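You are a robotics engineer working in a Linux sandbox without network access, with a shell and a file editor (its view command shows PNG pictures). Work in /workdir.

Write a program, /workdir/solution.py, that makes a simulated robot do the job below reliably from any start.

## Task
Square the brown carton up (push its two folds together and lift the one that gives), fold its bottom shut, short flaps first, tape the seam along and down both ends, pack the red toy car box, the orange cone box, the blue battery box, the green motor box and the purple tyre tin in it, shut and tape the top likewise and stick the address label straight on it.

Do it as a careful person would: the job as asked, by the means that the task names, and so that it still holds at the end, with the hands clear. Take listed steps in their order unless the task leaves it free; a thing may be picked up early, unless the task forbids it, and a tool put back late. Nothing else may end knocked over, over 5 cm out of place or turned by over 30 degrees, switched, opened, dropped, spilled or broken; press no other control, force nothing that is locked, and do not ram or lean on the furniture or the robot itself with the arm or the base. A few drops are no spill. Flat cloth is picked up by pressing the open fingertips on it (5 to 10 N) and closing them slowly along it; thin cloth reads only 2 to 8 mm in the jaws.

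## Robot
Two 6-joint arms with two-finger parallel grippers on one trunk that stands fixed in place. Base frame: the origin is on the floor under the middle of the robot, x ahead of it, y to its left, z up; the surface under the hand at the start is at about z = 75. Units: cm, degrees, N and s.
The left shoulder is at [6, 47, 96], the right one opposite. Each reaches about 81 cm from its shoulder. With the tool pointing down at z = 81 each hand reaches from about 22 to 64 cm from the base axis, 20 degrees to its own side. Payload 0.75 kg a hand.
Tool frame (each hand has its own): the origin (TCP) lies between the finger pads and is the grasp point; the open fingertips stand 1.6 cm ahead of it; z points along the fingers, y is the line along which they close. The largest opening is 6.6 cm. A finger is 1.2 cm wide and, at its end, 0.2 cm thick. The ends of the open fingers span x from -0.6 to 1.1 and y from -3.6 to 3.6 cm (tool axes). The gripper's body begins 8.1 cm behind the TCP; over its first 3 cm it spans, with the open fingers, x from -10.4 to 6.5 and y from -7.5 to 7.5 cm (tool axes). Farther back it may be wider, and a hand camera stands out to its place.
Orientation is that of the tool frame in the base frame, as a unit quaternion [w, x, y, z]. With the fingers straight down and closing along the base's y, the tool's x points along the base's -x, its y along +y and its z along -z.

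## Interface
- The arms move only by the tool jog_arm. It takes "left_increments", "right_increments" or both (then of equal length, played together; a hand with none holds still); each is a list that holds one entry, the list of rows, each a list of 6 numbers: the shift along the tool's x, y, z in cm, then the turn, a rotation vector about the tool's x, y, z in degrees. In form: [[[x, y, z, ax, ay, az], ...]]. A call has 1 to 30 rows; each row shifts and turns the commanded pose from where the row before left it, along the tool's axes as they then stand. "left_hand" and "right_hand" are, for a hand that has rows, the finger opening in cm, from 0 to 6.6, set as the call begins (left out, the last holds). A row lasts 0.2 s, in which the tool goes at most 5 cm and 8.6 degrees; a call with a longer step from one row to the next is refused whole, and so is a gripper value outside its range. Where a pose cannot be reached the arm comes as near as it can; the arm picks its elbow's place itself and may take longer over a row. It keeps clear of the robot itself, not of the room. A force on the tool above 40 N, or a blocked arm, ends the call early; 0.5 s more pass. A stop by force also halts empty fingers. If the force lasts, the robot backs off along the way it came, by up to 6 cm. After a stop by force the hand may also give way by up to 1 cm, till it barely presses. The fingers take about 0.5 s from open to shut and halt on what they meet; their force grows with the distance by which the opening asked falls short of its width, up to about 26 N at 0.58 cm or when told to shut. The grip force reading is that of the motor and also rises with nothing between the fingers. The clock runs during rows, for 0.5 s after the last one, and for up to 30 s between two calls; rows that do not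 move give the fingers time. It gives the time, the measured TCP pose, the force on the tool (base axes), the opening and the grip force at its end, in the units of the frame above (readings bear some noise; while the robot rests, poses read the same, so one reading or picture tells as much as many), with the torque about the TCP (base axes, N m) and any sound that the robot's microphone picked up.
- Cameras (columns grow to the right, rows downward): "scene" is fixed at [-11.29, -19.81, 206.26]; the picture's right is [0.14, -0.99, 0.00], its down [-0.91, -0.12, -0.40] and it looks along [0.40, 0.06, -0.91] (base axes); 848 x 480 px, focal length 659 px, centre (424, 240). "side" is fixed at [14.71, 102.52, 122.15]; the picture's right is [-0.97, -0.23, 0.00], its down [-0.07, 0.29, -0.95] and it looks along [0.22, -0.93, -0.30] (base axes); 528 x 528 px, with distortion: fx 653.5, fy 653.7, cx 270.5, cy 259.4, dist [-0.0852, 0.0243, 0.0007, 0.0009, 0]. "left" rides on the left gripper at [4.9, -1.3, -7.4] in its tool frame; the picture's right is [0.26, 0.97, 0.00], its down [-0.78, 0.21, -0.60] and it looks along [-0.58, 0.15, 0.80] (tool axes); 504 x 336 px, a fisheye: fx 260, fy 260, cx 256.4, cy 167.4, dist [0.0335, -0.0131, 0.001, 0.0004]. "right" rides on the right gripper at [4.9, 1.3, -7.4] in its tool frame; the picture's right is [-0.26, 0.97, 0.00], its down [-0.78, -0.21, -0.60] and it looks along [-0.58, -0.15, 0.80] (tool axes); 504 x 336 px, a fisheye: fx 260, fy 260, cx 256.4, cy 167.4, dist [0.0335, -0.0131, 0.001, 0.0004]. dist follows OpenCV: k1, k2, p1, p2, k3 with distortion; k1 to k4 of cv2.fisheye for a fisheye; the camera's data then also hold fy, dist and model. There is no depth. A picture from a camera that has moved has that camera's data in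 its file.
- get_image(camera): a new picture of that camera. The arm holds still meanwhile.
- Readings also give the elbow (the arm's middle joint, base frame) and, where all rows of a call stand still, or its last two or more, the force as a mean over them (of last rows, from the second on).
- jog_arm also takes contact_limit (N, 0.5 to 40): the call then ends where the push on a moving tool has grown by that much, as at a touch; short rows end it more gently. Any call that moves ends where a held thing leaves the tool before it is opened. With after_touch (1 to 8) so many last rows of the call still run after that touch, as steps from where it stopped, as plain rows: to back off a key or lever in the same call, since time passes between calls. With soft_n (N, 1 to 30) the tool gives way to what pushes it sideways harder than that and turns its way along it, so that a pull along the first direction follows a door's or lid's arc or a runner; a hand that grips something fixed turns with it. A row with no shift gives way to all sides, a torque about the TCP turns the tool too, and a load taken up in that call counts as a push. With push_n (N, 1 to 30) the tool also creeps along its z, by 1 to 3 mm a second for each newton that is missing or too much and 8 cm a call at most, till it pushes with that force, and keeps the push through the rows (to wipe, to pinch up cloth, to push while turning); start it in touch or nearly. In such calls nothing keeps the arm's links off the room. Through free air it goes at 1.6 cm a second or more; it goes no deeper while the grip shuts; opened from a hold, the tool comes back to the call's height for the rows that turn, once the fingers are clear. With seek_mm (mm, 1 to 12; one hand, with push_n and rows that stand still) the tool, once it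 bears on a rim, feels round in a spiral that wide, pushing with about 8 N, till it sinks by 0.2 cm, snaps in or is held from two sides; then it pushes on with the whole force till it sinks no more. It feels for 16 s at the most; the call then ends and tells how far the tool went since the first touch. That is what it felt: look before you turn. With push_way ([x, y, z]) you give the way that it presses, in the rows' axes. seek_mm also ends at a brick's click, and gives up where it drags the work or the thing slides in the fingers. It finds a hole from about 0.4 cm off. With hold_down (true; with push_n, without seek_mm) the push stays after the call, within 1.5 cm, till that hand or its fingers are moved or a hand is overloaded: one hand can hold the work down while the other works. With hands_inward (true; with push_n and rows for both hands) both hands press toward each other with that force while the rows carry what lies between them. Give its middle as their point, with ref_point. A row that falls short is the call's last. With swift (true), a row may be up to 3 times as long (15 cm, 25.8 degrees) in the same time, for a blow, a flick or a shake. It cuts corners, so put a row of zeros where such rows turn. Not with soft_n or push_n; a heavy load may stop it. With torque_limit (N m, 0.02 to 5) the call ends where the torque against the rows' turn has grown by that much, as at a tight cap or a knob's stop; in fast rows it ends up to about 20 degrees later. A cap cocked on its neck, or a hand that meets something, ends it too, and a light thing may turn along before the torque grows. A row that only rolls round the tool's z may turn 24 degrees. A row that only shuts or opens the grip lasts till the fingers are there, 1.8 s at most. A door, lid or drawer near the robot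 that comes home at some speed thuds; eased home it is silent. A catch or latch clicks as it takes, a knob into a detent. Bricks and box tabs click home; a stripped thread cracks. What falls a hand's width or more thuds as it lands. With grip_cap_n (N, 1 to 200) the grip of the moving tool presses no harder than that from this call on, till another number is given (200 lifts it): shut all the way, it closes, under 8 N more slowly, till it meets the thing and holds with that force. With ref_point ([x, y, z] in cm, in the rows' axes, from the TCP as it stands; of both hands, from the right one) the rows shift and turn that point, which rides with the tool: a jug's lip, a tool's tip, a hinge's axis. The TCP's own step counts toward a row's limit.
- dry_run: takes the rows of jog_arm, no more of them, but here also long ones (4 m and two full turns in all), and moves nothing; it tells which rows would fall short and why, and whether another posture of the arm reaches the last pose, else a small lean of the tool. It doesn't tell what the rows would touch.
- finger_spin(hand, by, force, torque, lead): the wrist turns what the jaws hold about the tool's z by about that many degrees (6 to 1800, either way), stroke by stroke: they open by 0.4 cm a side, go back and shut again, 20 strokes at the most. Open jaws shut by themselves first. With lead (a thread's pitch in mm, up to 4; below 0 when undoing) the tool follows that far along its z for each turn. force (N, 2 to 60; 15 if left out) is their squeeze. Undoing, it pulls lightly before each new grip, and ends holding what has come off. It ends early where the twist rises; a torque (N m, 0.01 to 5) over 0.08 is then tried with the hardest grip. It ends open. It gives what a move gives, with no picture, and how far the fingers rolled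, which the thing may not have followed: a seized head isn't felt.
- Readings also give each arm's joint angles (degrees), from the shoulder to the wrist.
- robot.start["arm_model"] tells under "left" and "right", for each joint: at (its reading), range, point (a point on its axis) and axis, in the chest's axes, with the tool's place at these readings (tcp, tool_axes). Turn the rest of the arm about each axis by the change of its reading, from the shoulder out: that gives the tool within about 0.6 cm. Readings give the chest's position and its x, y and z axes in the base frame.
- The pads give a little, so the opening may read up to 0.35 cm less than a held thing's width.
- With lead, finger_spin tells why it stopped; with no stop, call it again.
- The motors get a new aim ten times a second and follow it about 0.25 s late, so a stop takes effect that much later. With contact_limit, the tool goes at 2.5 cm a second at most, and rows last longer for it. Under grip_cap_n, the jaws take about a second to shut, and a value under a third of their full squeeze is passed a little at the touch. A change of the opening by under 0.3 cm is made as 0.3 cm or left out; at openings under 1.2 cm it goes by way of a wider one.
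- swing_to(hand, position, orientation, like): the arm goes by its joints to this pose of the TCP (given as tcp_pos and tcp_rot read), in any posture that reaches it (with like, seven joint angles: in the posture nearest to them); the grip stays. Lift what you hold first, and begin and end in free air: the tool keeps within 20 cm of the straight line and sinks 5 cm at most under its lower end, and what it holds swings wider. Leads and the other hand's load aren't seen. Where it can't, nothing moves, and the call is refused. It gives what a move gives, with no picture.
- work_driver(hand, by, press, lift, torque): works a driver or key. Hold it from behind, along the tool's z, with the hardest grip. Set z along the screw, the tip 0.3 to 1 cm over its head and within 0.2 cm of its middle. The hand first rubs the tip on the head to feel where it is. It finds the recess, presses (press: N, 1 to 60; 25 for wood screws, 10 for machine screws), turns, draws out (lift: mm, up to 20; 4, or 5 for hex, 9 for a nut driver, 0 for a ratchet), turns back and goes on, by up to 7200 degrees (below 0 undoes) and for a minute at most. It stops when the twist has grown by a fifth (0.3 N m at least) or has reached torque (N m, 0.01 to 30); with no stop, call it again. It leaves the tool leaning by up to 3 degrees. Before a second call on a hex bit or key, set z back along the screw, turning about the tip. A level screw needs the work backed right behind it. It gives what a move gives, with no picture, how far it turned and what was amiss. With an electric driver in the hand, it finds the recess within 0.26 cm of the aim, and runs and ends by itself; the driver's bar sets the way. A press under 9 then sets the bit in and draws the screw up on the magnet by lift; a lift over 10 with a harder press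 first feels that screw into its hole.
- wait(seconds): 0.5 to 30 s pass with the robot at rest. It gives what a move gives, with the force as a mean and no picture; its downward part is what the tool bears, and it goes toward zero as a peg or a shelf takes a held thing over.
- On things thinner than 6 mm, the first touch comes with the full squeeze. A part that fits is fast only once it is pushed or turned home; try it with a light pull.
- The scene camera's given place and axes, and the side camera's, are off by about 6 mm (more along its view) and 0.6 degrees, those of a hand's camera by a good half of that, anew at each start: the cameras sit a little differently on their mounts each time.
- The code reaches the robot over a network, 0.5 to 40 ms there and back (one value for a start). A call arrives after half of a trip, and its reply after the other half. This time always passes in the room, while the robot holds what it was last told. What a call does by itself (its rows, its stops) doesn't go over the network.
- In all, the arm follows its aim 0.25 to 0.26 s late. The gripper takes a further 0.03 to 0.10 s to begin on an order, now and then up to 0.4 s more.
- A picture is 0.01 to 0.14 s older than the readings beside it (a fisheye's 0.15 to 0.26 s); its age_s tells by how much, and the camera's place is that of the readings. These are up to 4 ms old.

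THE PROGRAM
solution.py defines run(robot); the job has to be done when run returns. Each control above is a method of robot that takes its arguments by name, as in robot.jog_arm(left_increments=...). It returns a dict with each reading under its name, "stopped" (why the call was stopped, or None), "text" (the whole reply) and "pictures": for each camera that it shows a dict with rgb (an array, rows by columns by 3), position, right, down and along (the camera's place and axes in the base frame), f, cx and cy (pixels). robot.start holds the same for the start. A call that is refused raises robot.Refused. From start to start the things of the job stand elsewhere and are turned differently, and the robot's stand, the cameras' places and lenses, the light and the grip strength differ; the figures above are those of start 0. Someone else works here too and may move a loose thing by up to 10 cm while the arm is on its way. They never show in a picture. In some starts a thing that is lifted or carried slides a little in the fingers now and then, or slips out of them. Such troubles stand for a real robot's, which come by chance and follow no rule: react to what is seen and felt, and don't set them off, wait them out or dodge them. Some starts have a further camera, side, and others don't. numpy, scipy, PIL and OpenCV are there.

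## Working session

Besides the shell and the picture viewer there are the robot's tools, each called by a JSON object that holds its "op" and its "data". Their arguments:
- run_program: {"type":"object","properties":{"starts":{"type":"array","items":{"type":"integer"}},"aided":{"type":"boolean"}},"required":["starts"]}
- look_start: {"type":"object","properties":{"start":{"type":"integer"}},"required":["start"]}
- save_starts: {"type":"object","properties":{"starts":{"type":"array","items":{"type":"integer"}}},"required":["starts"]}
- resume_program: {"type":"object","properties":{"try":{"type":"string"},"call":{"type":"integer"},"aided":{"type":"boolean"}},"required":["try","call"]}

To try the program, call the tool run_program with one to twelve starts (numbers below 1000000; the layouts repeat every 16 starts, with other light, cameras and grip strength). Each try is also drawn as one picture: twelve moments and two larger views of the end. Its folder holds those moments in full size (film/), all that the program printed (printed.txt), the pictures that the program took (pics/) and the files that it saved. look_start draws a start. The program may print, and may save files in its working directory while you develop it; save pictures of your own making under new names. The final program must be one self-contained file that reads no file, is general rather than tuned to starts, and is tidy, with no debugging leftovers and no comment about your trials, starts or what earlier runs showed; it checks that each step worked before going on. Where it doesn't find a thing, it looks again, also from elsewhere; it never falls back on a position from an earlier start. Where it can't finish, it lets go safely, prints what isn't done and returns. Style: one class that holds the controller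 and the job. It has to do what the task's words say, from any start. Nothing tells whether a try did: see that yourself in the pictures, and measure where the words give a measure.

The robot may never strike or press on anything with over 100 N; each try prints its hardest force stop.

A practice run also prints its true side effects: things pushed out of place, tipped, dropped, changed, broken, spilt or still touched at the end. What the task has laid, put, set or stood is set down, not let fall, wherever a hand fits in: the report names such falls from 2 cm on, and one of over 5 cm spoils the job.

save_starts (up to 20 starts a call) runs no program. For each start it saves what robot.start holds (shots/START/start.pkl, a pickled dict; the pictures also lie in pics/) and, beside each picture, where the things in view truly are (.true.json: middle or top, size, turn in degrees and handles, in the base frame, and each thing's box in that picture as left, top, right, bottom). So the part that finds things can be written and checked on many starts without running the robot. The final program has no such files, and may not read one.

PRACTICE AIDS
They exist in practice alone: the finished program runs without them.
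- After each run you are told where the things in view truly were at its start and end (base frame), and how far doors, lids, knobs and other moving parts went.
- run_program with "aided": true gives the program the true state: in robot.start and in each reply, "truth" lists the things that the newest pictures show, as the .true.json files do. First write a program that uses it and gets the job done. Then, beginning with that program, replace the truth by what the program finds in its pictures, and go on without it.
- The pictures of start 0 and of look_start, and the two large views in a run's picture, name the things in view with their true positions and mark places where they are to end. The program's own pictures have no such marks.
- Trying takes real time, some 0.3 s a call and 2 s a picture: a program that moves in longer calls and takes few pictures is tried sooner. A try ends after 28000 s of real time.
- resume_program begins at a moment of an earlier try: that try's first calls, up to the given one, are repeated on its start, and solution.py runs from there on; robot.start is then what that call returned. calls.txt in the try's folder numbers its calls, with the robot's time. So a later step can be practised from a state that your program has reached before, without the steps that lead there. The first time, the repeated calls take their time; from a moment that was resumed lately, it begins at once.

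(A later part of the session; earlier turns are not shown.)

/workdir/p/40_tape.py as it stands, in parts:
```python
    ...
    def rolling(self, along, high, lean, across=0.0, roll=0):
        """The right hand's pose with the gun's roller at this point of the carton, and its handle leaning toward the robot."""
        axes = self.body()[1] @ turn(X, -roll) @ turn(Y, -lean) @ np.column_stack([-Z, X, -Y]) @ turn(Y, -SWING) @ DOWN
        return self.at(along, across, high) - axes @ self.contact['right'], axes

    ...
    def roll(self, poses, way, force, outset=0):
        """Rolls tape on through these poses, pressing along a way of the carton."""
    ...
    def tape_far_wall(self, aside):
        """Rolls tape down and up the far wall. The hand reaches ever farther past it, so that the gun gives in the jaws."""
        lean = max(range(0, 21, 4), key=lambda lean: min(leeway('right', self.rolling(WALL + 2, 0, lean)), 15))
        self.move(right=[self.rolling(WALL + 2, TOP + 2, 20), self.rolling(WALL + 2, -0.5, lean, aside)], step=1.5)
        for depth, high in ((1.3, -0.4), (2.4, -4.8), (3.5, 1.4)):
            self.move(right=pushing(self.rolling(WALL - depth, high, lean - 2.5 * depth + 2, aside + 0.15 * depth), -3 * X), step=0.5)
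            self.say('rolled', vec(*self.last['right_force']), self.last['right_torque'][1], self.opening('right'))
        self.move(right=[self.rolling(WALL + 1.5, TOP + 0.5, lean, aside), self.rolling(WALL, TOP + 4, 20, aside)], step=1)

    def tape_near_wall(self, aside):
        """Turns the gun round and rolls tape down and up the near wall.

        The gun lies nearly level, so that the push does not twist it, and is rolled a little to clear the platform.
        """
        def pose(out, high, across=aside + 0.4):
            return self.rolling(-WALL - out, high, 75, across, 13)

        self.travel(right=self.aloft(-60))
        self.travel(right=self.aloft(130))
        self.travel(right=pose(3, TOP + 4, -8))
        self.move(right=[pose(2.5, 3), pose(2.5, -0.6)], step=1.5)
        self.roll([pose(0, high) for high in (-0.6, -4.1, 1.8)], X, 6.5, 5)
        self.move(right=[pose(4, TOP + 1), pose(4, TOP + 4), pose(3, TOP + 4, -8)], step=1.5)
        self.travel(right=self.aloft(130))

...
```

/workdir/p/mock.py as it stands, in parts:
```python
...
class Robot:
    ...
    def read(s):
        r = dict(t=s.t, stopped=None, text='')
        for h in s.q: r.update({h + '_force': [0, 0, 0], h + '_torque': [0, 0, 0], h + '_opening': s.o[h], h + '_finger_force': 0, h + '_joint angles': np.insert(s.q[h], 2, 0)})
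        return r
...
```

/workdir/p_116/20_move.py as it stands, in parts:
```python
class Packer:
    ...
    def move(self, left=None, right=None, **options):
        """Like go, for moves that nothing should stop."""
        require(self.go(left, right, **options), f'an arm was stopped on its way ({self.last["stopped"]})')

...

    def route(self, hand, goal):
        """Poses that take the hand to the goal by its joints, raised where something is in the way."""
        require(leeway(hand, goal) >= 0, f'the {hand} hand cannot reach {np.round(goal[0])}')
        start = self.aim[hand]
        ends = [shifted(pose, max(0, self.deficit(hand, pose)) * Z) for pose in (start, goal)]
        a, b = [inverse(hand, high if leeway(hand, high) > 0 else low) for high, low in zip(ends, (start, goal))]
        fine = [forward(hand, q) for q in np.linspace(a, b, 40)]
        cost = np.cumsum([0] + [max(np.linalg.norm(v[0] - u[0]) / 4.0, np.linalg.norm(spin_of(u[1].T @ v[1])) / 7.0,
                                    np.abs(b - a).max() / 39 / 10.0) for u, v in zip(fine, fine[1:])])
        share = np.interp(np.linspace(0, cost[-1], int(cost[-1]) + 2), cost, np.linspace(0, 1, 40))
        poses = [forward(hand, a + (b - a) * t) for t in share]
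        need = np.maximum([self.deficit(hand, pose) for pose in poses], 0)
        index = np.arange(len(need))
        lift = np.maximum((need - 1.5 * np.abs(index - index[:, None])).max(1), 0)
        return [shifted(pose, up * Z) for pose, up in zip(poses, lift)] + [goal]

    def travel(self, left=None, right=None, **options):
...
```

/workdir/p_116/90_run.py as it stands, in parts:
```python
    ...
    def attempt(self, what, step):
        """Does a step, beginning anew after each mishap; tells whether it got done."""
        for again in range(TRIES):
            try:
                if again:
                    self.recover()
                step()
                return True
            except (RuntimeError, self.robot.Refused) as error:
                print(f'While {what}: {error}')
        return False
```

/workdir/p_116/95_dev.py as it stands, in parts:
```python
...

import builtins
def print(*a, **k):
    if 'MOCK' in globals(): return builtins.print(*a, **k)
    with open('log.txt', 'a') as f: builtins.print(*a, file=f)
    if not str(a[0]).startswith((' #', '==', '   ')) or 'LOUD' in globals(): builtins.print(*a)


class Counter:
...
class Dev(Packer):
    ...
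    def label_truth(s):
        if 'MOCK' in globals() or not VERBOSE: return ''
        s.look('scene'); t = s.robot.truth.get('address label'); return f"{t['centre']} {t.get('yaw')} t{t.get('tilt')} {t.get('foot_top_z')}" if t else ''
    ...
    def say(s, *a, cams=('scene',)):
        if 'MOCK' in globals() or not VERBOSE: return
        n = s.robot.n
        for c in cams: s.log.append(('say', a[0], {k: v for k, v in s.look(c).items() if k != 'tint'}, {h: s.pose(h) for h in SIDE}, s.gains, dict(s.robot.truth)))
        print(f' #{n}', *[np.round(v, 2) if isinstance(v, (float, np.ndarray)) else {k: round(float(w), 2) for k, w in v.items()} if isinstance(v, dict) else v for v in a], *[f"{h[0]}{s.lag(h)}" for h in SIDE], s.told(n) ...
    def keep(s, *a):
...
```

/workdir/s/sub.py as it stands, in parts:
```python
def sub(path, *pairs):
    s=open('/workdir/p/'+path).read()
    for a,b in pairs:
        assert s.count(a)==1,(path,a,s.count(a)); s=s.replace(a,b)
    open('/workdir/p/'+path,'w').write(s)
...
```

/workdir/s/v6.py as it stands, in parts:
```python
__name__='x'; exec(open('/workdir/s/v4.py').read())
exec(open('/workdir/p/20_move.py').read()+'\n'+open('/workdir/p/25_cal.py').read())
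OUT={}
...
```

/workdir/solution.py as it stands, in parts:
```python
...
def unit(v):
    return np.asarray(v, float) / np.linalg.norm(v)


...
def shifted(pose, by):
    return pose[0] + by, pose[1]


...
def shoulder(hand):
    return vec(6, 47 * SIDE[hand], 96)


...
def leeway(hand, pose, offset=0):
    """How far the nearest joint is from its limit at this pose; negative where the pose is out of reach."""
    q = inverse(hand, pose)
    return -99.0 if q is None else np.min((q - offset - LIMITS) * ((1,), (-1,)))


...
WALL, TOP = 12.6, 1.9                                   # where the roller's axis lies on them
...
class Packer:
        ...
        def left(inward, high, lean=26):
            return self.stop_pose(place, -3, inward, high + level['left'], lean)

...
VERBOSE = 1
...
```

```bash
cd /workdir; grep -vE 'confirm|square|guises|found|lifted|laid|held' runs/117_start7/log.txt | sed -E 's/ [lr]\[[^]]*\]//g; s/ off\[.*//; s/ (bb|fb|lb|rb|lw|rw)=[0-9]+//g; s/  +/ /g; s/, 80..\]/]/' | cut -c1-170
```

```text
from 116_start7/state_986.pkl
 #997 taken 0.26 C[39.0, -11.8] 1.0 t90 ft=-1 
 #999 carried 0.26 C[41.8, -4.5] -5.0 t88 bt=-1 ft=-1 
 #1011 short flaps C[41.9, -4.5] -7.0 t89 ft=-1 lt=106 rt=96 
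 #1014 far down C[42.0, -5.1] -9.0 t92 ft=-1 lt=106 rt=108 
 #1016 wedge C[42.0, -5.1] -9.0 t92 lt=109 rt=110 
 #1018 wedged C[42.0, -5.1] -9.0 t92 lt=110 rt=110 
 #1023 left 40 C[41.9, -5.1] -9.0 t90 bt=-1 ft=42 lt=111 rt=110 
 #1025 closed wedge C[41.8, -5.1] -9.0 t89 bt=-2 ft=43 lt=87 rt=85 
 #1027 out C[42.0, -5.2] -10.0 t89 ft=45 lt=87 rt=85 
 #1029 left 85 C[41.9, -5.3] -10.0 t90 ft=90 lt=90 rt=90 
 #1042 right 85 C[42.0, -5.4] -10.0 t91 bt=90 ft=43 lt=90 rt=90 
== 11 folding its top shut #1050 t=1859
 #1054 closed C[42.0, -5.1] -9.0 t89 bt=90 ft=87 lt=90 rt=90 
 #1077 pressed [-0.3 -0.5 27.6] [-0.6 1.5 0.9] -0.15 2.18 C[42.0, -5.1] -9.0 t90 bt=90 ft=90 lt=90 rt=90 roller[4.6 1.6 2.2] lean [17.1 0.6] swing 36.8
 #1079 rolled [-6.5 -3.6 -2.7] -0.31 2.18 C[42.0, -5.1] -9.0 t90 bt=90 ft=90 lt=90 rt=90 roller[12.1 1.1 1.5] lean [18.5 0.1] swing 36.5
 #1082 tape 0.73 0.74 
 #1086 pressed [ 0. 0.1 19.5] [1.2 0.5 3.3] 0.29 2.18 C[42.0, -5.1] -9.0 t90 bt=90 ft=90 lt=90 rt=90 roller[6.4 1.2 2.2] lean [-0.3 0. ] swing 35.9
 #1089 rolled [ 5.7 4.7 -3.1] 0.26 2.18 C[42.0, -5.1] -9.0 t90 bt=90 ft=90 lt=90 rt=90 roller[-12.2 0.3 1. ] lean [-0.5 -2.1] swing 35.1
 #1095 rolled [16.9 2.3 -2.4] -0.7 2.24 C[42.0, -5.1] -9.0 t90 bt=90 ft=90 lt=90 rt=90 roller[12.8 0.4 -1.4] lean [ 1.9 -1.1] swing 36.2
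 #1097 rolled [ 7.2 -0.2 -0.4] -0.88 2.3 C[42.0, -5.1] -9.0 t90 bt=90 ft=90 lt=90 rt=90 roller[12.8 1. -5.6] lean [2.8 0.2] swing 37.6
 #1099 rolled [ 5.7 -0.2 -9.1] -1.25 2.4 C[42.0, -5.1] -9.0 t90 bt=90 ft=90 lt=90 rt=90 roller[12.8 1. -0.3] lean [ 2.9 -0.5] swing 37.1
 #1108 pressed [ 1.8 -1.8 24.7] [-7.4 6.9 -8.2] 0.74 2.24 C[42.0, -5.1] -9.0 t90 bt=90 ft=90 lt=90 rt=90 roller[-12.7 0.7 -2.7] lean [68.8 -4.1] swing 37.3
 #1110 rolled [-7.9 -1.5 1.7] 0.98 2.27 C[42.0, -5.1] -9.0 t90 bt=90 ft=90 lt=90 rt=90 roller[-12.6 0.5 -6. ] lean [68.7 -4.8] swing 36.5
 #1112 rolled [-6.1 0.5 -9.8] 0.82 2.37 C[42.0, -5.1] -9.0 t90 bt=90 ft=90 lt=90 rt=90 roller[-12.6 0.5 -1.8] lean [64.4 -4.8] swing 38.0
 #1130 tape 0.69 0.72 
 #1134 tape 0.44 0.47 
 #1137 tape -0.0 0.8 
 #1159 pressed [ 0.2 0.6 27.6] [-8.3 5.3 -7.8] 0.66 2.21 C[42.0, -5.1] -9.0 t90 bt=90 ft=90 lt=90 rt=90 roller[-12.6 0. -1.7] lean [71.9 -4.2] swing 36.6
 #1161 rolled [-8.4 1.1 -1.5] 0.96 2.21 C[42.0, -5.1] -9.0 t90 bt=90 ft=90 lt=90 rt=90 roller[-12.5 -0.2 -5.1] lean [71. -4.9] swing 36.0
 #1163 rolled [-6.2 1. -9.7] 0.76 2.3 C[42.0, -5.1] -9.0 t90 bt=90 ft=90 lt=90 rt=90 roller[-12.6 -0.1 -0.9] lean [66.3 -4.8] swing 37.4
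 #1181 tape 0.67 0.72 
 #1185 tape 0.45 0.5 
 #1188 tape 0.73 0.76 
== 12 taping its top #1192 t=2154
ALL DONE
```

```bash
cd /workdir && cat > /tmp/e.py <<'E'
exec(open('s/sub.py').read())
sub('40_tape.py',
("((1.3, -0.4), (2.4, -4.8), (3.5, 1.4))","((1.3, 0.5), (2.4, -4.8), (3.5, 0.5))"),
("self.rolling(WALL + 2, -0.5, lean, aside)","self.rolling(WALL + 2, 0.5, lean, aside)"),
("Turns the gun round and rolls tape down and up the near wall.","Turns the gun round and rolls tape down the near wall, in two strokes since the gun may sag in the jaws."),
("""        self.move(right=[pose(2.5, 3), pose(2.5, -0.6)], step=1.5)
        self.roll([pose(0, high) for high in (-0.6, -4.1, 1.8)], X, 6.5, 5)
        self.move(right=[pose(4, TOP + 1), pose(4, TOP + 4), pose(3, TOP + 4, -8)], step=1.5)
""","""        for start, end in ((-0.4, -4.3), (1.2, -1.5)):
            self.move(right=[pose(2.5, 3), pose(2.5, start)], step=1.5)
            self.roll([pose(0, start), pose(0, end)], X, 6.5, 5)
            self.move(right=pose(3, end + 2), step=1.5)
        self.move(right=[pose(4, TOP + 4), pose(3, TOP + 4, -8)], step=1.5)
"""))
sub('20_move.py',
("""        return [shifted(pose, up * Z) for pose, up in zip(poses, lift)] + [goal]
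""","""        return [self.drawn_in(hand, shifted(pose, up * Z)) for pose, up in zip(poses, lift)] + [goal]
"""),
("""    def route(self, hand, goal):
""",'''    def drawn_in(self, hand, pose):
        """The pose, moved toward the shoulder if it is too far out."""
        inward = unit((shoulder(hand) - pose[0]) * (1, 1, 0))
        return max((shifted(pose, by * inward) for by in range(10)), key=lambda pose: leeway(hand, pose, self.offset[hand]) > 2)

    def route(self, hand, goal):
'''))
sub('90_run.py',
("""            except (RuntimeError, self.robot.Refused) as error:
                print(f'While {what}: {error}')
        return False
""",'''            except Exception as error:
                print(f'While {what}: {error}')
        return False

    def work(self):
        """Does the steps in their order; where one cannot be done, lets go and tells what is left."""
        steps = self.steps()
        while steps and self.attempt(*steps[0]):
            del steps[0]
        if steps:
            self.attempt('letting go', self.withdraw)
            print('Not done:', ', '.join(what for what, _ in steps))
        else:
            print('The parcel is packed, taped and labelled.')
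'''))
sub('95_dev.py',
("        n = s.robot.n\n        for c in cams:","        n = s.robot.n\n        if VERBOSE < 2 and a[0] not in ('pressed', 'left 85', 'closed'): cams = ()\n        for c in cams:"),
("if 'MOCK' in globals() or not VERBOSE: return ''","if 'MOCK' in globals() or VERBOSE < 2: return ''"),
("import builtins\n","import builtins, sys, traceback\n"),
("    with open('log.txt', 'a') as f: builtins.print(*a, file=f)\n","    with open('log.txt', 'a') as f:\n        builtins.print(*a, file=f)\n        if str(a[0]).startswith('While'): builtins.print('   AT', type(sys.exc_info()[1]).__name__, *[f'{t.name}:{t.lineno}' for t in traceback.extract_tb(sys.exc_info()[2])[1:]], file=f)\n"))
E
python /tmp/e.py; p/b; N=10 python p/mock.py 0 2 8 12 | cut -c1-170 | grep -E 'FAIL|^(4|12|time)'; python s/fall.py | head -1; echo "TRIES = 3" >> solution.py; rm -rf p_118; cp -r p p_118; cp solution.py p_118/solution.txt
```

```text
4 ing its bottom lim=((6.2,r,5,1416),12) arms=((1.7,1370),0) room=((-1.2,r,1242,tabl),2) speed=((-13.8,r,1391),12)
12 taping its top lim=((11.1,l,1,1358),0) arms=((1.6,1370),2) room=((-1.5,r,1420,plat),2) speed=((-14.5,r,1400),12)
time 1082
221 240
```

```bash
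cd /workdir && sed -n '1416p;1420p;1242p' solution.py | cut -c1-140; grep -n "room" p/mock.py | cut -c1-330
```

```text
        self.move(right=shifted(self.on_gun(place, SWING), 5 * Z), step=1)
        self.travel(right=pose(3, TOP + 4, -8))
            self.move(right=pose(3, end + 2), step=1.5)
1:"""mock.py [-v] [starts]: ideal kinematics, no world; per stage: least joint leeway, arm gap, room to things"""
10:        s.worst = collections.defaultdict(lambda: dict(lim=(99,), arms=(99,), room=(99,), speed=(99,)))
35:                    ign = ['carton'] + getattr(s.d, 'handled', []); v = min(s.d.room(P, *ign), P[:, 2].min() - 75, s.d.room(A[6:], *ign) - 3)
36:                    if v < s.worst[s.stage]['room'][0]: s.note('room', v, h[0], ln, min([(P[:, 2].min() - 75, 'top')] + [(min(s.d.room(P, *(set(s.d.place) - {n})), s.d.room(A[6:], *(set(s.d.place) - {n})) - 3), n[:4]) for n in s.d.place if n not in ign])[1])
52:        print(f'{stage:14s}', *[f"{k}={min((w[stage][k], st) for (w, _), st in zip(R, sts) if stage in w)}".replace("'", '').replace(' ', '') for k in ('lim', 'arms', 'room', 'speed')])
```

{"op": "run_program", "data": {"starts": [160,161,162,164,165,166,168,169,171,172,173,175], "aided": true}}

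```text
start 160: the program ran to its end; ended at 1751 s after 879 calls; force stops 0; side effects: none; picture: runs/118_start160/film.png
truly, at the start (base frame, cm): brown carton middle [42.5, -19.2, 75.2], turned -86.0 degrees; red toy car box middle [32.7, 14.3, 77.2], turned -90.0 degrees; brown carton inside top [38.1, -19.5, 82.8], turned -86.0 degrees; orange cone box middle [40.1, 14.7, 77.0], turned -90.0 degrees; blue battery box middle [47.0, 11.5, 77.2], turned -90.0 degrees; green motor box middle [41.1, 3.5, 76.9], turned -90.0 degrees; purple tyre tin middle [33.1, 3.1, 77.2], turned -90.0 degrees; address label middle [62.0, 3.2, 82.5], turned -94.0 degrees; grey order tray middle [39.5, 9.5, 75.6], turned -90.0 degrees; brown carton front bottom flap middle [33.7, -19.9, 75.2], turned to 0.0 degrees (shut 90.0, open 0.0); brown carton back bottom flap middle [34.8, -34.8, 76.1], turned to 0.0 degrees (shut 90.0, open 0.0); brown carton back wall middle [43.7, -34.1, 76.1], turned to 178.0 degrees (shut 90.0, open 0.0); brown carton left bottom flap middle [33.8, -16.3, 75.8], turned to 0.0 degrees (shut 90.0, open 0.0); brown carton left wall middle [42.2, -15.7, 75.8], turned to 2.0 degrees (shut 90.0, open 0.0); brown carton front top flap middle [51.4, -18.5, 75.2], turned to 0.0 degrees (shut 90.0, open 0.0); brown carton back top flap middle [52.5, -33.4, 76.1], turned to 0.0 degrees (shut 90.0, open 0.0)
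truly, at the end (base frame, cm): brown carton middle [41.9, -8.9, 80.2], turned -7.0 degrees; red toy car box middle [46.9, -14.1, 77.5], turned 83.0 degrees; brown carton inside top [40.9, -16.5, 75.8], turned -7.0 degrees; orange cone box middle [36.3, -11.9, 77.3], turned 83.0 degrees; blue battery box middle [41.6, -12.1, 77.1], turned 83.0 degrees; green motor box middle [35.4, -19.3, 77.2], turned 80.0 degrees; purple tyre tin middle [41.0, -20.1, 77.1], turned 160.0 degrees; address label middle [41.1, -14.3, 85.6], turned -97.0 degrees; brown carton left top flap middle [33.7, -15.5, 84.9], turned to 90.0 degrees (shut 90.0, open 0.0); brown carton left wall middle [30.0, -15.1, 80.2], turned to 88.9 degrees (shut 90.0, open 0.0); brown carton back top flap middle [40.7, -20.4, 85.4], turned to 88.5 degrees (shut 90.0, open 0.0); brown carton back wall middle [40.2, -24.2, 80.2], turned to 91.1 degrees (shut 90.0, open 0.0); brown carton left bottom flap middle [33.7, -15.5, 75.5], turned to 89.7 degrees (shut 90.0, open 0.0); brown carton front top flap middle [41.4, -12.7, 85.3], turned to 90.3 degrees (shut 90.0, open 0.0); brown carton back bottom flap middle [40.7, -20.4, 75.2], turned to 90.0 degrees (shut 90.0, open 0.0)
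truly, parts that move: brown carton front bottom flap turns from 90 (shut) to 0 (open) degrees: 0 at the start, -2.7 to 90.4 on the way, 90 at the end; brown carton back bottom flap turns from 90 (shut) to 0 (open) degrees: 0 at the start, -2.2 to 90.4 on the way, 90 at the end; brown carton back wall turns from 90 (shut) to 0 (open) degrees: 178 at the start, 89.1 to 178 on the way, 91.1 at the end; brown carton left bottom flap turns from 90 (shut) to 0 (open) degrees: 0 at the start, 0 to 110.6 on the way, 89.7 at the end; brown carton left wall turns from 90 (shut) to 0 (open) degrees: 2 at the start, 2 to 90.9 on the way, 88.9 at the end; brown carton front top flap turns from 90 (shut) to 0 (open) degrees: 0 at the start, -2.9 to 90.4 on the way, 90.3 at the end; brown carton back top flap turns from 90 (shut) to 0 (open) degrees: 0 at the start, -4.8 to 90.4 on the way, 88.5 at the end; brown carton left top flap turns from 90 (shut) to 0 (open) degrees: 0 at the start, 0 to 113.2 on the way, 90 at the end
ALL DONE

start 161: the program ran to its end; ended at 1578 s after 814 calls; force stops 0; side effects: none; picture: runs/118_start161/film.png
truly, at the start (base frame, cm): brown carton middle [43.8, -6.8, 75.2], turned -79.0 degrees; red toy car box middle [37.7, 29.3, 77.2], turned -90.0 degrees; brown carton inside top [39.5, -7.7, 82.8], turned -79.0 degrees; orange cone box middle [45.1, 29.7, 77.0], turned -90.0 degrees; blue battery box middle [52.0, 26.5, 77.2], turned -90.0 degrees; green motor box middle [46.1, 18.5, 76.9], turned -90.0 degrees; purple tyre tin middle [38.1, 18.1, 77.2], turned -90.0 degrees; address label middle [65.2, 17.9, 82.5], turned -93.0 degrees; brown carton left bottom flap middle [34.8, -5.0, 75.8], turned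 to 0.0 degrees (shut 90.0, open 0.0); brown carton front bottom flap middle [35.1, -8.5, 75.2], turned to 0.0 degrees (shut 90.0, open 0.0); brown carton left wall middle [43.2, -3.4, 75.8], turned to 2.0 degrees (shut 90.0, open 0.0); brown carton left top flap middle [51.5, -1.7, 75.8], turned to 0.0 degrees (shut 90.0, open 0.0); brown carton back bottom flap middle [38.1, -23.2, 76.1], turned to 0.0 degrees (shut 90.0, open 0.0); brown carton front top flap middle [52.6, -5.1, 75.2], turned to 0.0 degrees (shut 90.0, open 0.0); brown carton back wall middle [46.8, -21.5, 76.1], turned to 178.0 degrees (shut 90.0, open 0.0); brown carton right bottom flap middle [39.1, -26.6, 75.4], turned to -0.0 degrees (shut 90.0, open 0.0)
truly, at the end (base frame, cm): brown carton middle [41.9, -4.5, 80.2], turned -7.0 degrees; red toy car box middle [47.1, -10.5, 77.5], turned -89.0 degrees; brown carton inside top [40.9, -12.1, 75.8], turned -7.0 degrees; orange cone box middle [35.8, -8.2, 77.3], turned 74.0 degrees; blue battery box middle [41.6, -8.0, 77.1], turned -98.0 degrees; green motor box middle [35.6, -14.9, 77.2], turned -98.0 degrees; purple tyre tin middle [41.1, -15.7, 77.1], turned 126.0 degrees; address label middle [41.2, -10.1, 85.6], turned -97.0 degrees; brown carton left top flap middle [33.8, -11.2, 84.9], turned to 90.0 degrees (shut 90.0, open 0.0); brown carton left wall middle [30.0, -10.8, 80.2], turned to 88.9 degrees (shut 90.0, open 0.0); brown carton back top flap middle [40.7, -16.0, 85.3], turned to 89.7 degrees (shut 90.0, open 0.0); brown carton back wall middle [40.3, -19.8, 80.2], turned to 91.1 degrees (shut 90.0, open 0.0); brown carton left bottom flap middle [33.8, -11.2, 75.5], turned to 89.7 degrees (shut 90.0, open 0.0); brown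 carton front top flap middle [41.4, -8.3, 85.3], turned to 90.3 degrees (shut 90.0, open 0.0)
truly, parts that move: brown carton left bottom flap turns from 90 (shut) to 0 (open) degrees: 0 at the start, 0 to 114.2 on the way, 89.7 at the end; brown carton front bottom flap turns from 90 (shut) to 0 (open) degrees: 0 at the start, -2.7 to 90.4 on the way, 90 at the end; brown carton left wall turns from 90 (shut) to 0 (open) degrees: 2 at the start, 2 to 89.9 on the way, 88.9 at the end; brown carton left top flap turns from 90 (shut) to 0 (open) degrees: 0 at the start, 0 to 111.2 on the way, 90 at the end; brown carton back bottom flap turns from 90 (shut) to 0 (open) degrees: 0 at the start, -3.2 to 90.4 on the way, 90 at the end; brown carton front top flap turns from 90 (shut) to 0 (open) degrees: 0 at the start, -5.3 to 90.4 on the way, 90.3 at the end; brown carton back wall turns from 90 (shut) to 0 (open) degrees: 178 at the start, 90.2 to 178 on the way, 91.1 at the end; brown carton right bottom flap turns from 90 (shut) to 0 (open) degrees: -0 at the start, -0 to 96.4 on the way, 89.7 at the end
ALL DONE

start 162: the program ran to its end; ended at 1985 s after 1038 calls; force stops 0; side effects: none; picture: runs/118_start162/film.png
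truly, at the start (base frame, cm): brown carton middle [37.9, -3.6, 75.2], turned -80.0 degrees; red toy car box middle [27.7, 29.3, 77.2], turned -90.0 degrees; brown carton inside top [33.5, -4.4, 82.8], turned -80.0 degrees; orange cone box middle [35.1, 29.7, 77.0], turned -90.0 degrees; blue battery box middle [42.0, 26.5, 77.2], turned -90.0 degrees; green motor box middle [36.1, 18.5, 76.9], turned -90.0 degrees; purple tyre tin middle [28.1, 18.1, 77.2], turned -90.0 degrees; address label middle [53.8, 16.8, 82.5], turned -90.0 degrees; brown carton left wall middle [37.3, -0.2, 75.8], turned to 2.0 degrees (shut 90.0, open 0.0); brown carton left bottom flap middle [29.0, -1.6, 75.8], turned to 0.0 degrees (shut 90.0, open 0.0); brown carton front bottom flap middle [29.2, -5.1, 75.2], turned to 0.0 degrees (shut 90.0, open 0.0); brown carton left top flap middle [45.7, 1.3, 75.8], turned to 0.0 degrees (shut 90.0, open 0.0); brown carton front top flap middle [46.7, -2.1, 75.2], turned to 0.0 degrees (shut 90.0, open 0.0); brown carton back wall middle [40.5, -18.4, 76.1], turned to 178.0 degrees (shut 90.0, open 0.0); brown carton back bottom flap middle [31.7, -19.9, 76.1], turned to 0.0 degrees (shut 90.0, open 0.0); brown carton back top flap middle [49.2, -16.9, 76.1], turned to 0.0 degrees (shut 90.0, open 0.0)
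truly, at the end (base frame, cm): brown carton middle [39.5, -3.9, 80.2], turned -9.0 degrees; red toy car box middle [44.3, -9.3, 77.5], turned 79.0 degrees; brown carton inside top [38.3, -11.5, 75.8], turned -9.0 degrees; orange cone box middle [34.0, -7.0, 77.3], turned 83.0 degrees; blue battery box middle [39.3, -7.7, 77.1], turned -99.0 degrees; green motor box middle [32.8, -14.9, 77.2], turned 80.0 degrees; purple tyre tin middle [38.3, -15.9, 77.1], turned -26.0 degrees; address label middle [39.2, -9.6, 85.6], turned -99.0 degrees; brown carton left top flap middle [31.2, -10.3, 84.9], turned to 90.0 degrees (shut 90.0, open 0.0); brown carton left wall middle [27.4, -9.8, 80.2], turned to 88.9 degrees (shut 90.0, open 0.0); brown carton back top flap middle [38.0, -15.3, 85.4], turned to 89.2 degrees (shut 90.0, open 0.0); brown carton back wall middle [37.4, -19.1, 80.2], turned to 91.1 degrees (shut 90.0, open 0.0); grey order tray middle [35.5, 24.0, 75.6], turned -87.0 degrees; brown carton left bottom flap middle [31.2, -10.3, 75.5], turned to 89.7 degrees (shut 90.0, open 0.0); brown carton front top flap middle [38.9, -7.7, 85.3], turned to 90.3 degrees (shut 90.0, open 0.0); brown carton back bottom flap middle [38.0, -15.3, 75.2], turned to 90.0 degrees (shut 90.0, open 0.0)
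truly, parts that move: brown carton left wall turns from 90 (shut) to 0 (open) degrees: 2 at the start, 2 to 95 on the way, 88.9 at the end; brown carton left bottom flap turns from 90 (shut) to 0 (open) degrees: 0 at the start, 0 to 119.4 on the way, 89.7 at the end; brown carton front bottom flap turns from 90 (shut) to 0 (open) degrees: 0 at the start, -3 to 90.4 on the way, 90 at the end; brown carton left top flap turns from 90 (shut) to 0 (open) degrees: 0 at the start, 0 to 106.5 on the way, 90 at the end; brown carton front top flap turns from 90 (shut) to 0 (open) degrees: 0 at the start, -6.2 to 90.4 on the way, 90.3 at the end; brown carton back wall turns from 90 (shut) to 0 (open) degrees: 178 at the start, 85 to 178 on the way, 91.1 at the end; brown carton back bottom flap turns from 90 (shut) to 0 (open) degrees: 0 at the start, -4.4 to 90.4 on the way, 90 at the end; brown carton back top flap turns from 90 (shut) to 0 (open) degrees: 0 at the start, -1.8 to 90.4 on the way, 89.2 at the end
While folding its bottom shut: the left flap is jammed
While taping its bottom: the tape gun has slipped
While packing the blue box: the blue box is not between the fingers
ALL DONE

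start 164: the program ran to its end; ended at 1766 s after 922 calls; force stops 0; side effects: none; picture: runs/118_start164/film.png
truly, at the start (base frame, cm): brown carton middle [38.5, -1.5, 75.2], turned -79.0 degrees; red toy car box middle [41.1, 32.6, 77.2], turned -179.0 degrees; brown carton inside top [34.1, -2.3, 82.8], turned -79.0 degrees; orange cone box middle [41.6, 25.2, 77.0], turned -179.0 degrees; blue battery box middle [38.5, 18.2, 77.2], turned -179.0 degrees; green motor box middle [30.4, 24.0, 76.9], turned -179.0 degrees; purple tyre tin middle [29.9, 32.0, 77.2], turned -179.0 degrees; address label middle [62.0, 12.8, 82.5], turned -97.0 degrees; brown carton left wall middle [37.8, 2.0, 75.8], turned to 2.0 degrees (shut 90.0, open 0.0); brown carton left bottom flap middle [29.5, 0.4, 75.8], turned to 0.0 degrees (shut 90.0, open 0.0); brown carton front bottom flap middle [29.8, -3.2, 75.2], turned to 0.0 degrees (shut 90.0, open 0.0); brown carton left top flap middle [46.1, 3.6, 75.8], turned to 0.0 degrees (shut 90.0, open 0.0); brown carton front top flap middle [47.2, 0.2, 75.2], turned to 0.0 degrees (shut 90.0, open 0.0); brown carton back wall middle [41.3, -16.2, 76.1], turned to 178.0 degrees (shut 90.0, open 0.0); brown carton back bottom flap middle [32.6, -17.9, 76.1], turned to 0.0 degrees (shut 90.0, open 0.0); brown carton back top flap middle [50.0, -14.5, 76.1], turned to 0.0 degrees (shut 90.0, open 0.0)
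truly, at the end (base frame, cm): brown carton middle [41.3, -3.9, 80.2], turned -8.0 degrees; red toy car box middle [46.5, -9.2, 77.5], turned -98.0 degrees; brown carton inside top [40.2, -11.5, 75.8], turned -8.0 degrees; orange cone box middle [35.1, -7.7, 77.3], turned 80.0 degrees; blue battery box middle [41.0, -7.7, 77.1], turned -98.0 degrees; green motor box middle [34.6, -15.1, 77.2], turned -99.0 degrees; purple tyre tin middle [40.2, -16.1, 77.1], turned 21.0 degrees; address label middle [40.4, -9.3, 85.6], turned -98.0 degrees; brown carton left top flap middle [33.1, -10.5, 84.9], turned to 90.0 degrees (shut 90.0, open 0.0); brown carton left wall middle [29.3, -10.0, 80.2], turned to 88.9 degrees (shut 90.0, open 0.0); brown carton back top flap middle [39.9, -15.4, 85.3], turned to 89.6 degrees (shut 90.0, open 0.0); brown carton back wall middle [39.4, -19.2, 80.2], turned to 91.1 degrees (shut 90.0, open 0.0); grey order tray middle [36.4, 25.7, 75.6], turned -179.0 degrees; brown carton left bottom flap middle [33.1, -10.5, 75.5], turned to 89.7 degrees (shut 90.0, open 0.0); brown carton front top flap middle [40.7, -7.7, 85.3], turned to 90.3 degrees (shut 90.0, open 0.0); brown carton back bottom flap middle [39.9, -15.4, 75.2], turned to 90.0 degrees (shut 90.0, open 0.0)
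truly, parts that move: brown carton left wall turns from 90 (shut) to 0 (open) degrees: 2 at the start, 2 to 92.3 on the way, 88.9 at the end; brown carton left bottom flap turns from 90 (shut) to 0 (open) degrees: 0 at the start, 0 to 111.2 on the way, 89.7 at the end; brown carton front bottom flap turns from 90 (shut) to 0 (open) degrees: 0 at the start, -2.6 to 90.3 on the way, 90 at the end; brown carton left top flap turns from 90 (shut) to 0 (open) degrees: 0 at the start, 0 to 112.8 on the way, 90 at the end; brown carton front top flap turns from 90 (shut) to 0 (open) degrees: 0 at the start, -1.8 to 90.4 on the way, 90.3 at the end; brown carton back wall turns from 90 (shut) to 0 (open) degrees: 178 at the start, 87.7 to 178 on the way, 91.1 at the end; brown carton back bottom flap turns from 90 (shut) to 0 (open) degrees: 0 at the start, -2.1 to 90.4 on the way, 90 at the end; brown carton back top flap turns from 90 (shut) to 0 (open) degrees: 0 at the start, -1.8 to 90.4 on the way, 89.6 at the end
While packing the red box: the red box is not between the fingers
ALL DONE

start 165: the program ran to its end; ended at 1666 s after 847 calls; force stops 0; side effects: none; picture: runs/118_start165/film.png
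truly, at the start (base frame, cm): brown carton middle [46.0, -13.6, 75.2], turned -85.0 degrees; red toy car box middle [37.7, 19.3, 77.2], turned -90.0 degrees; brown carton inside top [41.5, -14.0, 82.8], turned -85.0 degrees; orange cone box middle [45.1, 19.7, 77.0], turned -90.0 degrees; blue battery box middle [52.0, 16.5, 77.2], turned -90.0 degrees; green motor box middle [46.1, 8.5, 76.9], turned -90.0 degrees; purple tyre tin middle [38.1, 8.1, 77.2], turned -90.0 degrees; address label middle [62.8, 7.4, 82.5], turned -91.0 degrees; brown carton left bottom flap middle [37.2, -10.9, 75.8], turned to 0.0 degrees (shut 90.0, open 0.0); brown carton front bottom flap middle [37.1, -14.4, 75.2], turned to 0.0 degrees (shut 90.0, open 0.0); brown carton left wall middle [45.7, -10.1, 75.8], turned to 2.0 degrees (shut 90.0, open 0.0); brown carton back bottom flap middle [38.5, -29.3, 76.1], turned to 0.0 degrees (shut 90.0, open 0.0); grey order tray middle [44.5, 14.5, 75.6], turned -90.0 degrees; brown carton back wall middle [47.3, -28.5, 76.1], turned to 178.0 degrees (shut 90.0, open 0.0); brown carton right bottom flap middle [39.2, -32.8, 75.4], turned to -0.0 degrees (shut 90.0, open 0.0); brown carton left top flap middle [54.1, -9.3, 75.8], turned to 0.0 degrees (shut 90.0, open 0.0)
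truly, at the end (base frame, cm): brown carton middle [41.5, -4.4, 80.2], turned -11.0 degrees; red toy car box middle [46.3, -10.1, 77.5], turned -101.0 degrees; brown carton inside top [40.0, -12.0, 75.8], turned -11.0 degrees; orange cone box middle [35.5, -7.7, 77.3], turned 79.0 degrees; blue battery box middle [41.0, -7.7, 77.1], turned 79.0 degrees; green motor box middle [34.2, -15.4, 77.2], turned -101.0 degrees; purple tyre tin middle [40.0, -15.8, 77.1], turned 126.0 degrees; address label middle [40.3, -10.1, 85.6], turned -100.0 degrees; brown carton left top flap middle [32.9, -10.6, 84.9], turned to 90.0 degrees (shut 90.0, open 0.0); brown carton left wall middle [29.2, -9.9, 80.2], turned to 89.0 degrees (shut 90.0, open 0.0); brown carton back top flap middle [39.5, -15.8, 85.3], turned to 89.3 degrees (shut 90.0, open 0.0); brown carton back wall middle [38.8, -19.6, 80.2], turned to 91.0 degrees (shut 90.0, open 0.0); brown carton left bottom flap middle [32.9, -10.6, 75.5], turned to 89.7 degrees (shut 90.0, open 0.0); brown carton front top flap middle [40.7, -8.2, 85.3], turned to 90.3 degrees (shut 90.0, open 0.0); brown carton back bottom flap middle [39.5, -15.8, 75.2], turned to 90.0 degrees (shut 90.0, open 0.0)
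truly, parts that move: brown carton left bottom flap turns from 90 (shut) to 0 (open) degrees: 0 at the start, 0 to 110.7 on the way, 89.7 at the end; brown carton front bottom flap turns from 90 (shut) to 0 (open) degrees: 0 at the start, -3.8 to 90.4 on the way, 90 at the end; brown carton left wall turns from 90 (shut) to 0 (open) degrees: 2 at the start, 2 to 91.4 on the way, 89 at the end; brown carton back bottom flap turns from 90 (shut) to 0 (open) degrees: 0 at the start, -1.7 to 90.3 on the way, 90 at the end; brown carton back wall turns from 90 (shut) to 0 (open) degrees: 178 at the start, 88.7 to 178 on the way, 91 at the end; brown carton right bottom flap turns from 90 (shut) to 0 (open) degrees: -0 at the start, -0 to 90.1 on the way, 89.7 at the end; brown carton left top flap turns from 90 (shut) to 0 (open) degrees: 0 at the start, 0 to 108.7 on the way, 90 at the end; brown carton front top flap turns from 90 (shut) to 0 (open) degrees: 0 at the start, -3.9 to 90.4 on the way, 90.3 at the end
ALL DONE

start 166: the program ran to its end; ended at 1788 s after 923 calls; force stops 1, the hardest at 41 N; side effects: none; picture: runs/118_start166/film.png
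truly, at the start (base frame, cm): brown carton middle [43.0, -10.9, 75.2], turned -114.0 degrees; red toy car box middle [32.7, 24.3, 77.2], turned -90.0 degrees; brown carton inside top [39.0, -9.1, 82.8], turned -114.0 degrees; orange cone box middle [40.1, 24.7, 77.0], turned -90.0 degrees; blue battery box middle [47.0, 21.5, 77.2], turned -90.0 degrees; green motor box middle [41.1, 13.5, 76.9], turned -90.0 degrees; purple tyre tin middle [33.1, 13.1, 77.2], turned -90.0 degrees; address label middle [58.3, 13.8, 82.5], turned -91.0 degrees; grey order tray middle [39.5, 19.5, 75.6], turned -90.0 degrees; brown carton front bottom flap middle [34.9, -7.3, 75.2], turned to 0.0 degrees (shut 90.0, open 0.0); brown carton left bottom flap middle [36.7, -4.3, 75.8], turned to 0.0 degrees (shut 90.0, open 0.0); brown carton left wall middle [44.4, -7.6, 75.8], turned to 2.0 degrees (shut 90.0, open 0.0); brown carton back bottom flap middle [28.9, -21.1, 76.1], turned to 0.0 degrees (shut 90.0, open 0.0); brown carton back wall middle [37.1, -24.6, 76.1], turned to 178.0 degrees (shut 90.0, open 0.0); brown carton right bottom flap middle [27.9, -24.4, 75.4], turned to -0.0 degrees (shut 90.0, open 0.0); label feeder middle [60.9, 13.7, 78.7], turned -91.0 degrees
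truly, at the end (base frame, cm): brown carton middle [42.6, -4.1, 80.2], turned -14.0 degrees; red toy car box middle [47.0, -9.8, 77.5], turned -104.0 degrees; brown carton inside top [40.7, -11.6, 75.8], turned -14.0 degrees; orange cone box middle [35.4, -7.2, 77.3], turned 74.0 degrees; blue battery box middle [41.6, -7.7, 77.1], turned 77.0 degrees; green motor box middle [34.7, -14.3, 77.2], turned -108.0 degrees; purple tyre tin middle [40.5, -15.7, 77.1], turned 111.0 degrees; address label middle [41.4, -9.5, 85.6], turned -104.0 degrees; brown carton left top flap middle [33.7, -9.8, 84.9], turned to 90.0 degrees (shut 90.0, open 0.0); brown carton left wall middle [30.0, -8.9, 80.2], turned to 89.0 degrees (shut 90.0, open 0.0); brown carton back top flap middle [40.1, -15.4, 85.3], turned to 89.8 degrees (shut 90.0, open 0.0); brown carton back wall middle [39.2, -19.1, 80.2], turned to 91.0 degrees (shut 90.0, open 0.0); brown carton left bottom flap middle [33.7, -9.8, 75.5], turned to 89.7 degrees (shut 90.0, open 0.0); grey order tray middle [39.5, 19.5, 75.6], turned -90.0 degrees; brown carton front top flap middle [41.7, -7.8, 85.3], turned to 90.3 degrees (shut 90.0, open 0.0)
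truly, parts that move: brown carton front bottom flap turns from 90 (shut) to 0 (open) degrees: 0 at the start, -2.6 to 90.4 on the way, 90 at the end; brown carton left bottom flap turns from 90 (shut) to 0 (open) degrees: 0 at the start, 0 to 113.5 on the way, 89.7 at the end; brown carton left wall turns from 90 (shut) to 0 (open) degrees: 2 at the start, 2 to 91.9 on the way, 89 at the end; brown carton back bottom flap turns from 90 (shut) to 0 (open) degrees: 0 at the start, -2 to 90.4 on the way, 90 at the end; brown carton back wall turns from 90 (shut) to 0 (open) degrees: 178 at the start, 88.1 to 178 on the way, 91 at the end; brown carton right bottom flap turns from 90 (shut) to 0 (open) degrees: -0 at the start, -0 to 103.8 on the way, 89.7 at the end; brown carton right wall turns from 90 (shut) to 0 (open) degrees: 2 at the start, 2 to 91.9 on the way, 89 at the end; brown carton left top flap turns from 90 (shut) to 0 (open) degrees: 0 at the start, 0 to 108.4 on the way, 90 at the end
While packing the green box: the green box is not between the fingers
While taping its top: an arm was stopped on its way (stopped in row 15 (right hand): the force on the tool passed its limit at 41 N (the readings are from after the stop); the commanded pose is now the measured one)
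ALL DONE

start 168: the program ran to its end; ended at 1360 s after 713 calls; force stops 0; side effects: none; picture: runs/118_start168/film.png
truly, at the start (base frame, cm): brown carton middle [37.6, -4.0, 75.2], turned -58.0 degrees; red toy car box middle [27.7, 29.3, 77.2], turned -90.0 degrees; brown carton inside top [33.8, -6.3, 82.8], turned -58.0 degrees; orange cone box middle [35.1, 29.7, 77.0], turned -90.0 degrees; blue battery box middle [42.0, 26.5, 77.2], turned -90.0 degrees; green motor box middle [36.1, 18.5, 76.9], turned -90.0 degrees; purple tyre tin middle [28.1, 18.1, 77.2], turned -90.0 degrees; address label middle [56.8, 17.8, 82.5], turned -97.0 degrees; brown carton left bottom flap middle [28.5, -5.4, 75.8], turned to 0.0 degrees (shut 90.0, open 0.0); grey order tray middle [34.5, 24.5, 75.6], turned -90.0 degrees; brown carton front bottom flap middle [30.0, -8.6, 75.2], turned to 0.0 degrees (shut 90.0, open 0.0); brown carton left wall middle [35.7, -1.0, 75.8], turned to 2.0 degrees (shut 90.0, open 0.0); remote control middle [56.2, 44.0, 76.3], turned -86.0 degrees; brown carton back bottom flap middle [37.9, -21.4, 76.1], turned to 0.0 degrees (shut 90.0, open 0.0); brown carton left top flap middle [43.0, 3.5, 75.8], turned to 0.0 degrees (shut 90.0, open 0.0); label feeder middle [59.3, 17.5, 78.7], turned -97.0 degrees
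truly, at the end (base frame, cm): brown carton middle [39.2, -4.4, 80.2], turned -9.0 degrees; red toy car box middle [44.2, -9.8, 77.5], turned -100.0 degrees; brown carton inside top [38.0, -12.0, 75.8], turned -9.0 degrees; orange cone box middle [32.8, -7.9, 77.3], turned 79.0 degrees; blue battery box middle [38.6, -8.1, 77.1], turned -99.0 degrees; green motor box middle [32.3, -15.5, 77.2], turned 82.0 degrees; purple tyre tin middle [38.0, -16.3, 77.1], turned -27.0 degrees; address label middle [38.7, -9.6, 85.5], turned -99.0 degrees; brown carton left top flap middle [30.8, -10.8, 84.9], turned to 90.0 degrees (shut 90.0, open 0.0); brown carton left wall middle [27.0, -10.3, 80.2], turned to 89.0 degrees (shut 90.0, open 0.0); brown carton back top flap middle [37.6, -15.8, 85.3], turned to 90.2 degrees (shut 90.0, open 0.0); brown carton back wall middle [37.0, -19.6, 80.2], turned to 91.0 degrees (shut 90.0, open 0.0); grey order tray middle [34.5, 24.5, 75.6], turned -90.0 degrees; brown carton left bottom flap middle [30.8, -10.8, 75.5], turned to 89.7 degrees (shut 90.0, open 0.0); brown carton front top flap middle [38.6, -8.2, 85.3], turned to 90.3 degrees (shut 90.0, open 0.0); red tape gun middle [37.7, -41.3, 77.9], turned -12.0 degrees
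truly, parts that move: brown carton left bottom flap turns from 90 (shut) to 0 (open) degrees: 0 at the start, 0 to 105.8 on the way, 89.7 at the end; brown carton front bottom flap turns from 90 (shut) to 0 (open) degrees: 0 at the start, -3.1 to 90.4 on the way, 90 at the end; brown carton left wall turns from 90 (shut) to 0 (open) degrees: 2 at the start, 2 to 90.4 on the way, 89 at the end; brown carton back bottom flap turns from 90 (shut) to 0 (open) degrees: 0 at the start, -1.8 to 90.3 on the way, 90 at the end; brown carton left top flap turns from 90 (shut) to 0 (open) degrees: 0 at the start, 0 to 109.8 on the way, 90 at the end; brown carton right bottom flap turns from 90 (shut) to 0 (open) degrees: -0 at the start, -0 to 96.3 on the way, 89.7 at the end; brown carton front top flap turns from 90 (shut) to 0 (open) degrees: 0 at the start, -2.3 to 90.4 on the way, 90.3 at the end; brown carton back wall turns from 90 (shut) to 0 (open) degrees: 178 at the start, 89.6 to 178 on the way, 91 at the end
ALL DONE

start 169: the program ran to its end; ended at 1588 s after 815 calls; force stops 0; side effects: none; picture: runs/118_start169/film.png
truly, at the start (base frame, cm): brown carton middle [50.8, -7.2, 75.2], turned -90.0 degrees; red toy car box middle [52.7, 12.8, 77.2], turned 88.0 degrees; brown carton inside top [46.3, -7.2, 82.8], turned -90.0 degrees; orange cone box middle [45.3, 12.6, 77.0], turned 88.0 degrees; blue battery box middle [38.5, 16.1, 77.2], turned 88.0 degrees; green motor box middle [44.7, 23.8, 76.9], turned 88.0 degrees; purple tyre tin middle [52.7, 24.0, 77.2], turned 88.0 degrees; address label middle [63.9, 12.5, 82.5], turned -90.0 degrees; grey order tray middle [46.1, 17.8, 75.6], turned 88.0 degrees; brown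 carton left bottom flap middle [42.3, -3.7, 75.8], turned to 0.0 degrees (shut 90.0, open 0.0); brown carton front bottom flap middle [41.9, -7.2, 75.2], turned to 0.0 degrees (shut 90.0, open 0.0); brown carton back bottom flap middle [41.9, -22.2, 76.1], turned to 0.0 degrees (shut 90.0, open 0.0); brown carton left wall middle [50.8, -3.7, 75.8], turned to 2.0 degrees (shut 90.0, open 0.0); label feeder middle [66.5, 12.5, 78.7], turned -90.0 degrees; brown carton back wall middle [50.8, -22.2, 76.1], turned to 178.0 degrees (shut 90.0, open 0.0); remote control middle [66.2, 39.0, 76.3], turned -86.0 degrees
truly, at the end (base frame, cm): brown carton middle [42.1, -5.1, 80.2], turned -13.0 degrees; red toy car box middle [46.6, -11.2, 77.5], turned -105.0 degrees; brown carton inside top [40.3, -12.6, 75.8], turned -13.0 degrees; orange cone box middle [35.6, -7.7, 77.3], turned 73.0 degrees; blue battery box middle [41.3, -8.6, 77.1], turned -103.0 degrees; green motor box middle [34.2, -14.4, 77.2], turned -106.0 degrees; purple tyre tin middle [40.0, -15.6, 77.1], turned -44.0 degrees; address label middle [41.1, -10.2, 85.6], turned -103.0 degrees; brown carton left top flap middle [33.3, -10.9, 84.9], turned to 90.0 degrees (shut 90.0, open 0.0); brown carton left wall middle [29.6, -10.1, 80.2], turned to 89.0 degrees (shut 90.0, open 0.0); brown carton back top flap middle [39.7, -16.4, 85.3], turned to 89.7 degrees (shut 90.0, open 0.0); brown carton back wall middle [38.8, -20.1, 80.2], turned to 91.0 degrees (shut 90.0, open 0.0); brown carton left bottom flap middle [33.3, -10.9, 75.5], turned to 89.7 degrees (shut 90.0, open 0.0); brown carton front top flap middle [41.2, -8.8, 85.3], turned to 90.3 degrees (shut 90.0, open 0.0); brown carton back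 bottom flap middle [39.7, -16.4, 75.2], turned to 90.0 degrees (shut 90.0, open 0.0)
truly, parts that move: brown carton left bottom flap turns from 90 (shut) to 0 (open) degrees: 0 at the start, 0 to 114.6 on the way, 89.7 at the end; brown carton front bottom flap turns from 90 (shut) to 0 (open) degrees: 0 at the start, -4.3 to 90.4 on the way, 90 at the end; brown carton back bottom flap turns from 90 (shut) to 0 (open) degrees: 0 at the start, -1.5 to 90.4 on the way, 90 at the end; brown carton left wall turns from 90 (shut) to 0 (open) degrees: 2 at the start, 2 to 89.3 on the way, 89 at the end; brown carton back wall turns from 90 (shut) to 0 (open) degrees: 178 at the start, 90.7 to 178 on the way, 91 at the end; brown carton left top flap turns from 90 (shut) to 0 (open) degrees: 0 at the start, 0 to 113.5 on the way, 90 at the end; brown carton front top flap turns from 90 (shut) to 0 (open) degrees: 0 at the start, -5.9 to 90.4 on the way, 90.3 at the end; reverse button slides from 0 (shut) to 2 (open) mm: -0 at the start, -0 to -0 on the way, -0 at the end
ALL DONE

start 171: the program ran to its end; ended at 1756 s after 891 calls; force stops 0; side effects: none; picture: runs/118_start171/film.png
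truly, at the start (base frame, cm): brown carton middle [41.1, -3.0, 75.2], turned -92.0 degrees; red toy car box middle [27.7, 29.3, 77.2], turned -90.0 degrees; brown carton inside top [36.6, -2.9, 82.8], turned -92.0 degrees; orange cone box middle [35.1, 29.7, 77.0], turned -90.0 degrees; blue battery box middle [42.0, 26.5, 77.2], turned -90.0 degrees; green motor box middle [36.1, 18.5, 76.9], turned -90.0 degrees; purple tyre tin middle [28.1, 18.1, 77.2], turned -90.0 degrees; address label middle [53.8, 17.8, 82.5], turned -86.0 degrees; brown carton left bottom flap middle [32.7, 0.8, 75.8], turned to 0.0 degrees (shut 90.0, open 0.0); brown carton front bottom flap middle [32.2, -2.7, 75.2], turned to 0.0 degrees (shut 90.0, open 0.0); brown carton left wall middle [41.2, 0.5, 75.8], turned to 2.0 degrees (shut 90.0, open 0.0); brown carton left top flap middle [49.7, 0.3, 75.8], turned to 0.0 degrees (shut 90.0, open 0.0); brown carton back bottom flap middle [31.8, -17.7, 76.1], turned to 0.0 degrees (shut 90.0, open 0.0); brown carton front top flap middle [50.0, -3.3, 75.2], turned to 0.0 degrees (shut 90.0, open 0.0); brown carton back wall middle [40.6, -18.0, 76.1], turned to 178.0 degrees (shut 90.0, open 0.0); grey order tray middle [34.5, 24.5, 75.6], turned -90.0 degrees
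truly, at the end (base frame, cm): brown carton middle [38.6, -5.7, 80.2], turned -6.0 degrees; red toy car box middle [43.9, -10.8, 77.5], turned 82.0 degrees; brown carton inside top [37.8, -13.3, 75.8], turned -6.0 degrees; orange cone box middle [32.3, -9.6, 77.3], turned 80.0 degrees; blue battery box middle [38.5, -9.6, 77.1], turned -95.0 degrees; green motor box middle [31.9, -17.1, 77.2], turned -99.0 degrees; purple tyre tin middle [37.5, -17.8, 77.1], turned 50.0 degrees; address label middle [38.5, -11.0, 85.6], turned -95.0 degrees; brown carton left top flap middle [30.6, -12.5, 84.9], turned to 90.0 degrees (shut 90.0, open 0.0); brown carton left wall middle [26.8, -12.2, 80.2], turned to 89.1 degrees (shut 90.0, open 0.0); brown carton back top flap middle [37.7, -17.2, 85.3], turned to 89.6 degrees (shut 90.0, open 0.0); grey order tray middle [34.5, 24.5, 75.6], turned -90.0 degrees; brown carton back wall middle [37.3, -21.0, 80.2], turned to 90.9 degrees (shut 90.0, open 0.0); brown carton left bottom flap middle [30.6, -12.5, 75.5], turned to 89.7 degrees (shut 90.0, open 0.0); brown carton front top flap middle [38.2, -9.5, 85.3], turned to 90.3 degrees (shut 90.0, open 0.0); brown carton back bottom flap middle [37.7, -17.2, 75.2], turned to 90.0 degrees (shut 90.0, open 0.0)
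truly, parts that move: brown carton left bottom flap turns from 90 (shut) to 0 (open) degrees: 0 at the start, 0 to 107.3 on the way, 89.7 at the end; brown carton front bottom flap turns from 90 (shut) to 0 (open) degrees: 0 at the start, -2.8 to 90.4 on the way, 90 at the end; brown carton left wall turns from 90 (shut) to 0 (open) degrees: 2 at the start, 2 to 91.2 on the way, 89.1 at the end; brown carton left top flap turns from 90 (shut) to 0 (open) degrees: 0 at the start, 0 to 113 on the way, 90 at the end; brown carton back bottom flap turns from 90 (shut) to 0 (open) degrees: 0 at the start, -2.7 to 90.3 on the way, 90 at the end; brown carton front top flap turns from 90 (shut) to 0 (open) degrees: 0 at the start, -2.4 to 90.4 on the way, 90.3 at the end; brown carton back wall turns from 90 (shut) to 0 (open) degrees: 178 at the start, 88.8 to 178 on the way, 90.9 at the end; reverse button slides from 0 (shut) to 2 (open) mm: -0 at the start, -0 to -0 on the way, -0 at the end
While taping its bottom: the tape gun has slipped
While packing the purple tin: the purple tin is not between the fingers
ALL DONE

start 172: the program ran to its end; ended at 1723 s after 907 calls; force stops 2, the hardest at 40 N; side effects: parcel left top is still touched; parcel right top is still touched; picture: runs/118_start172/film.png
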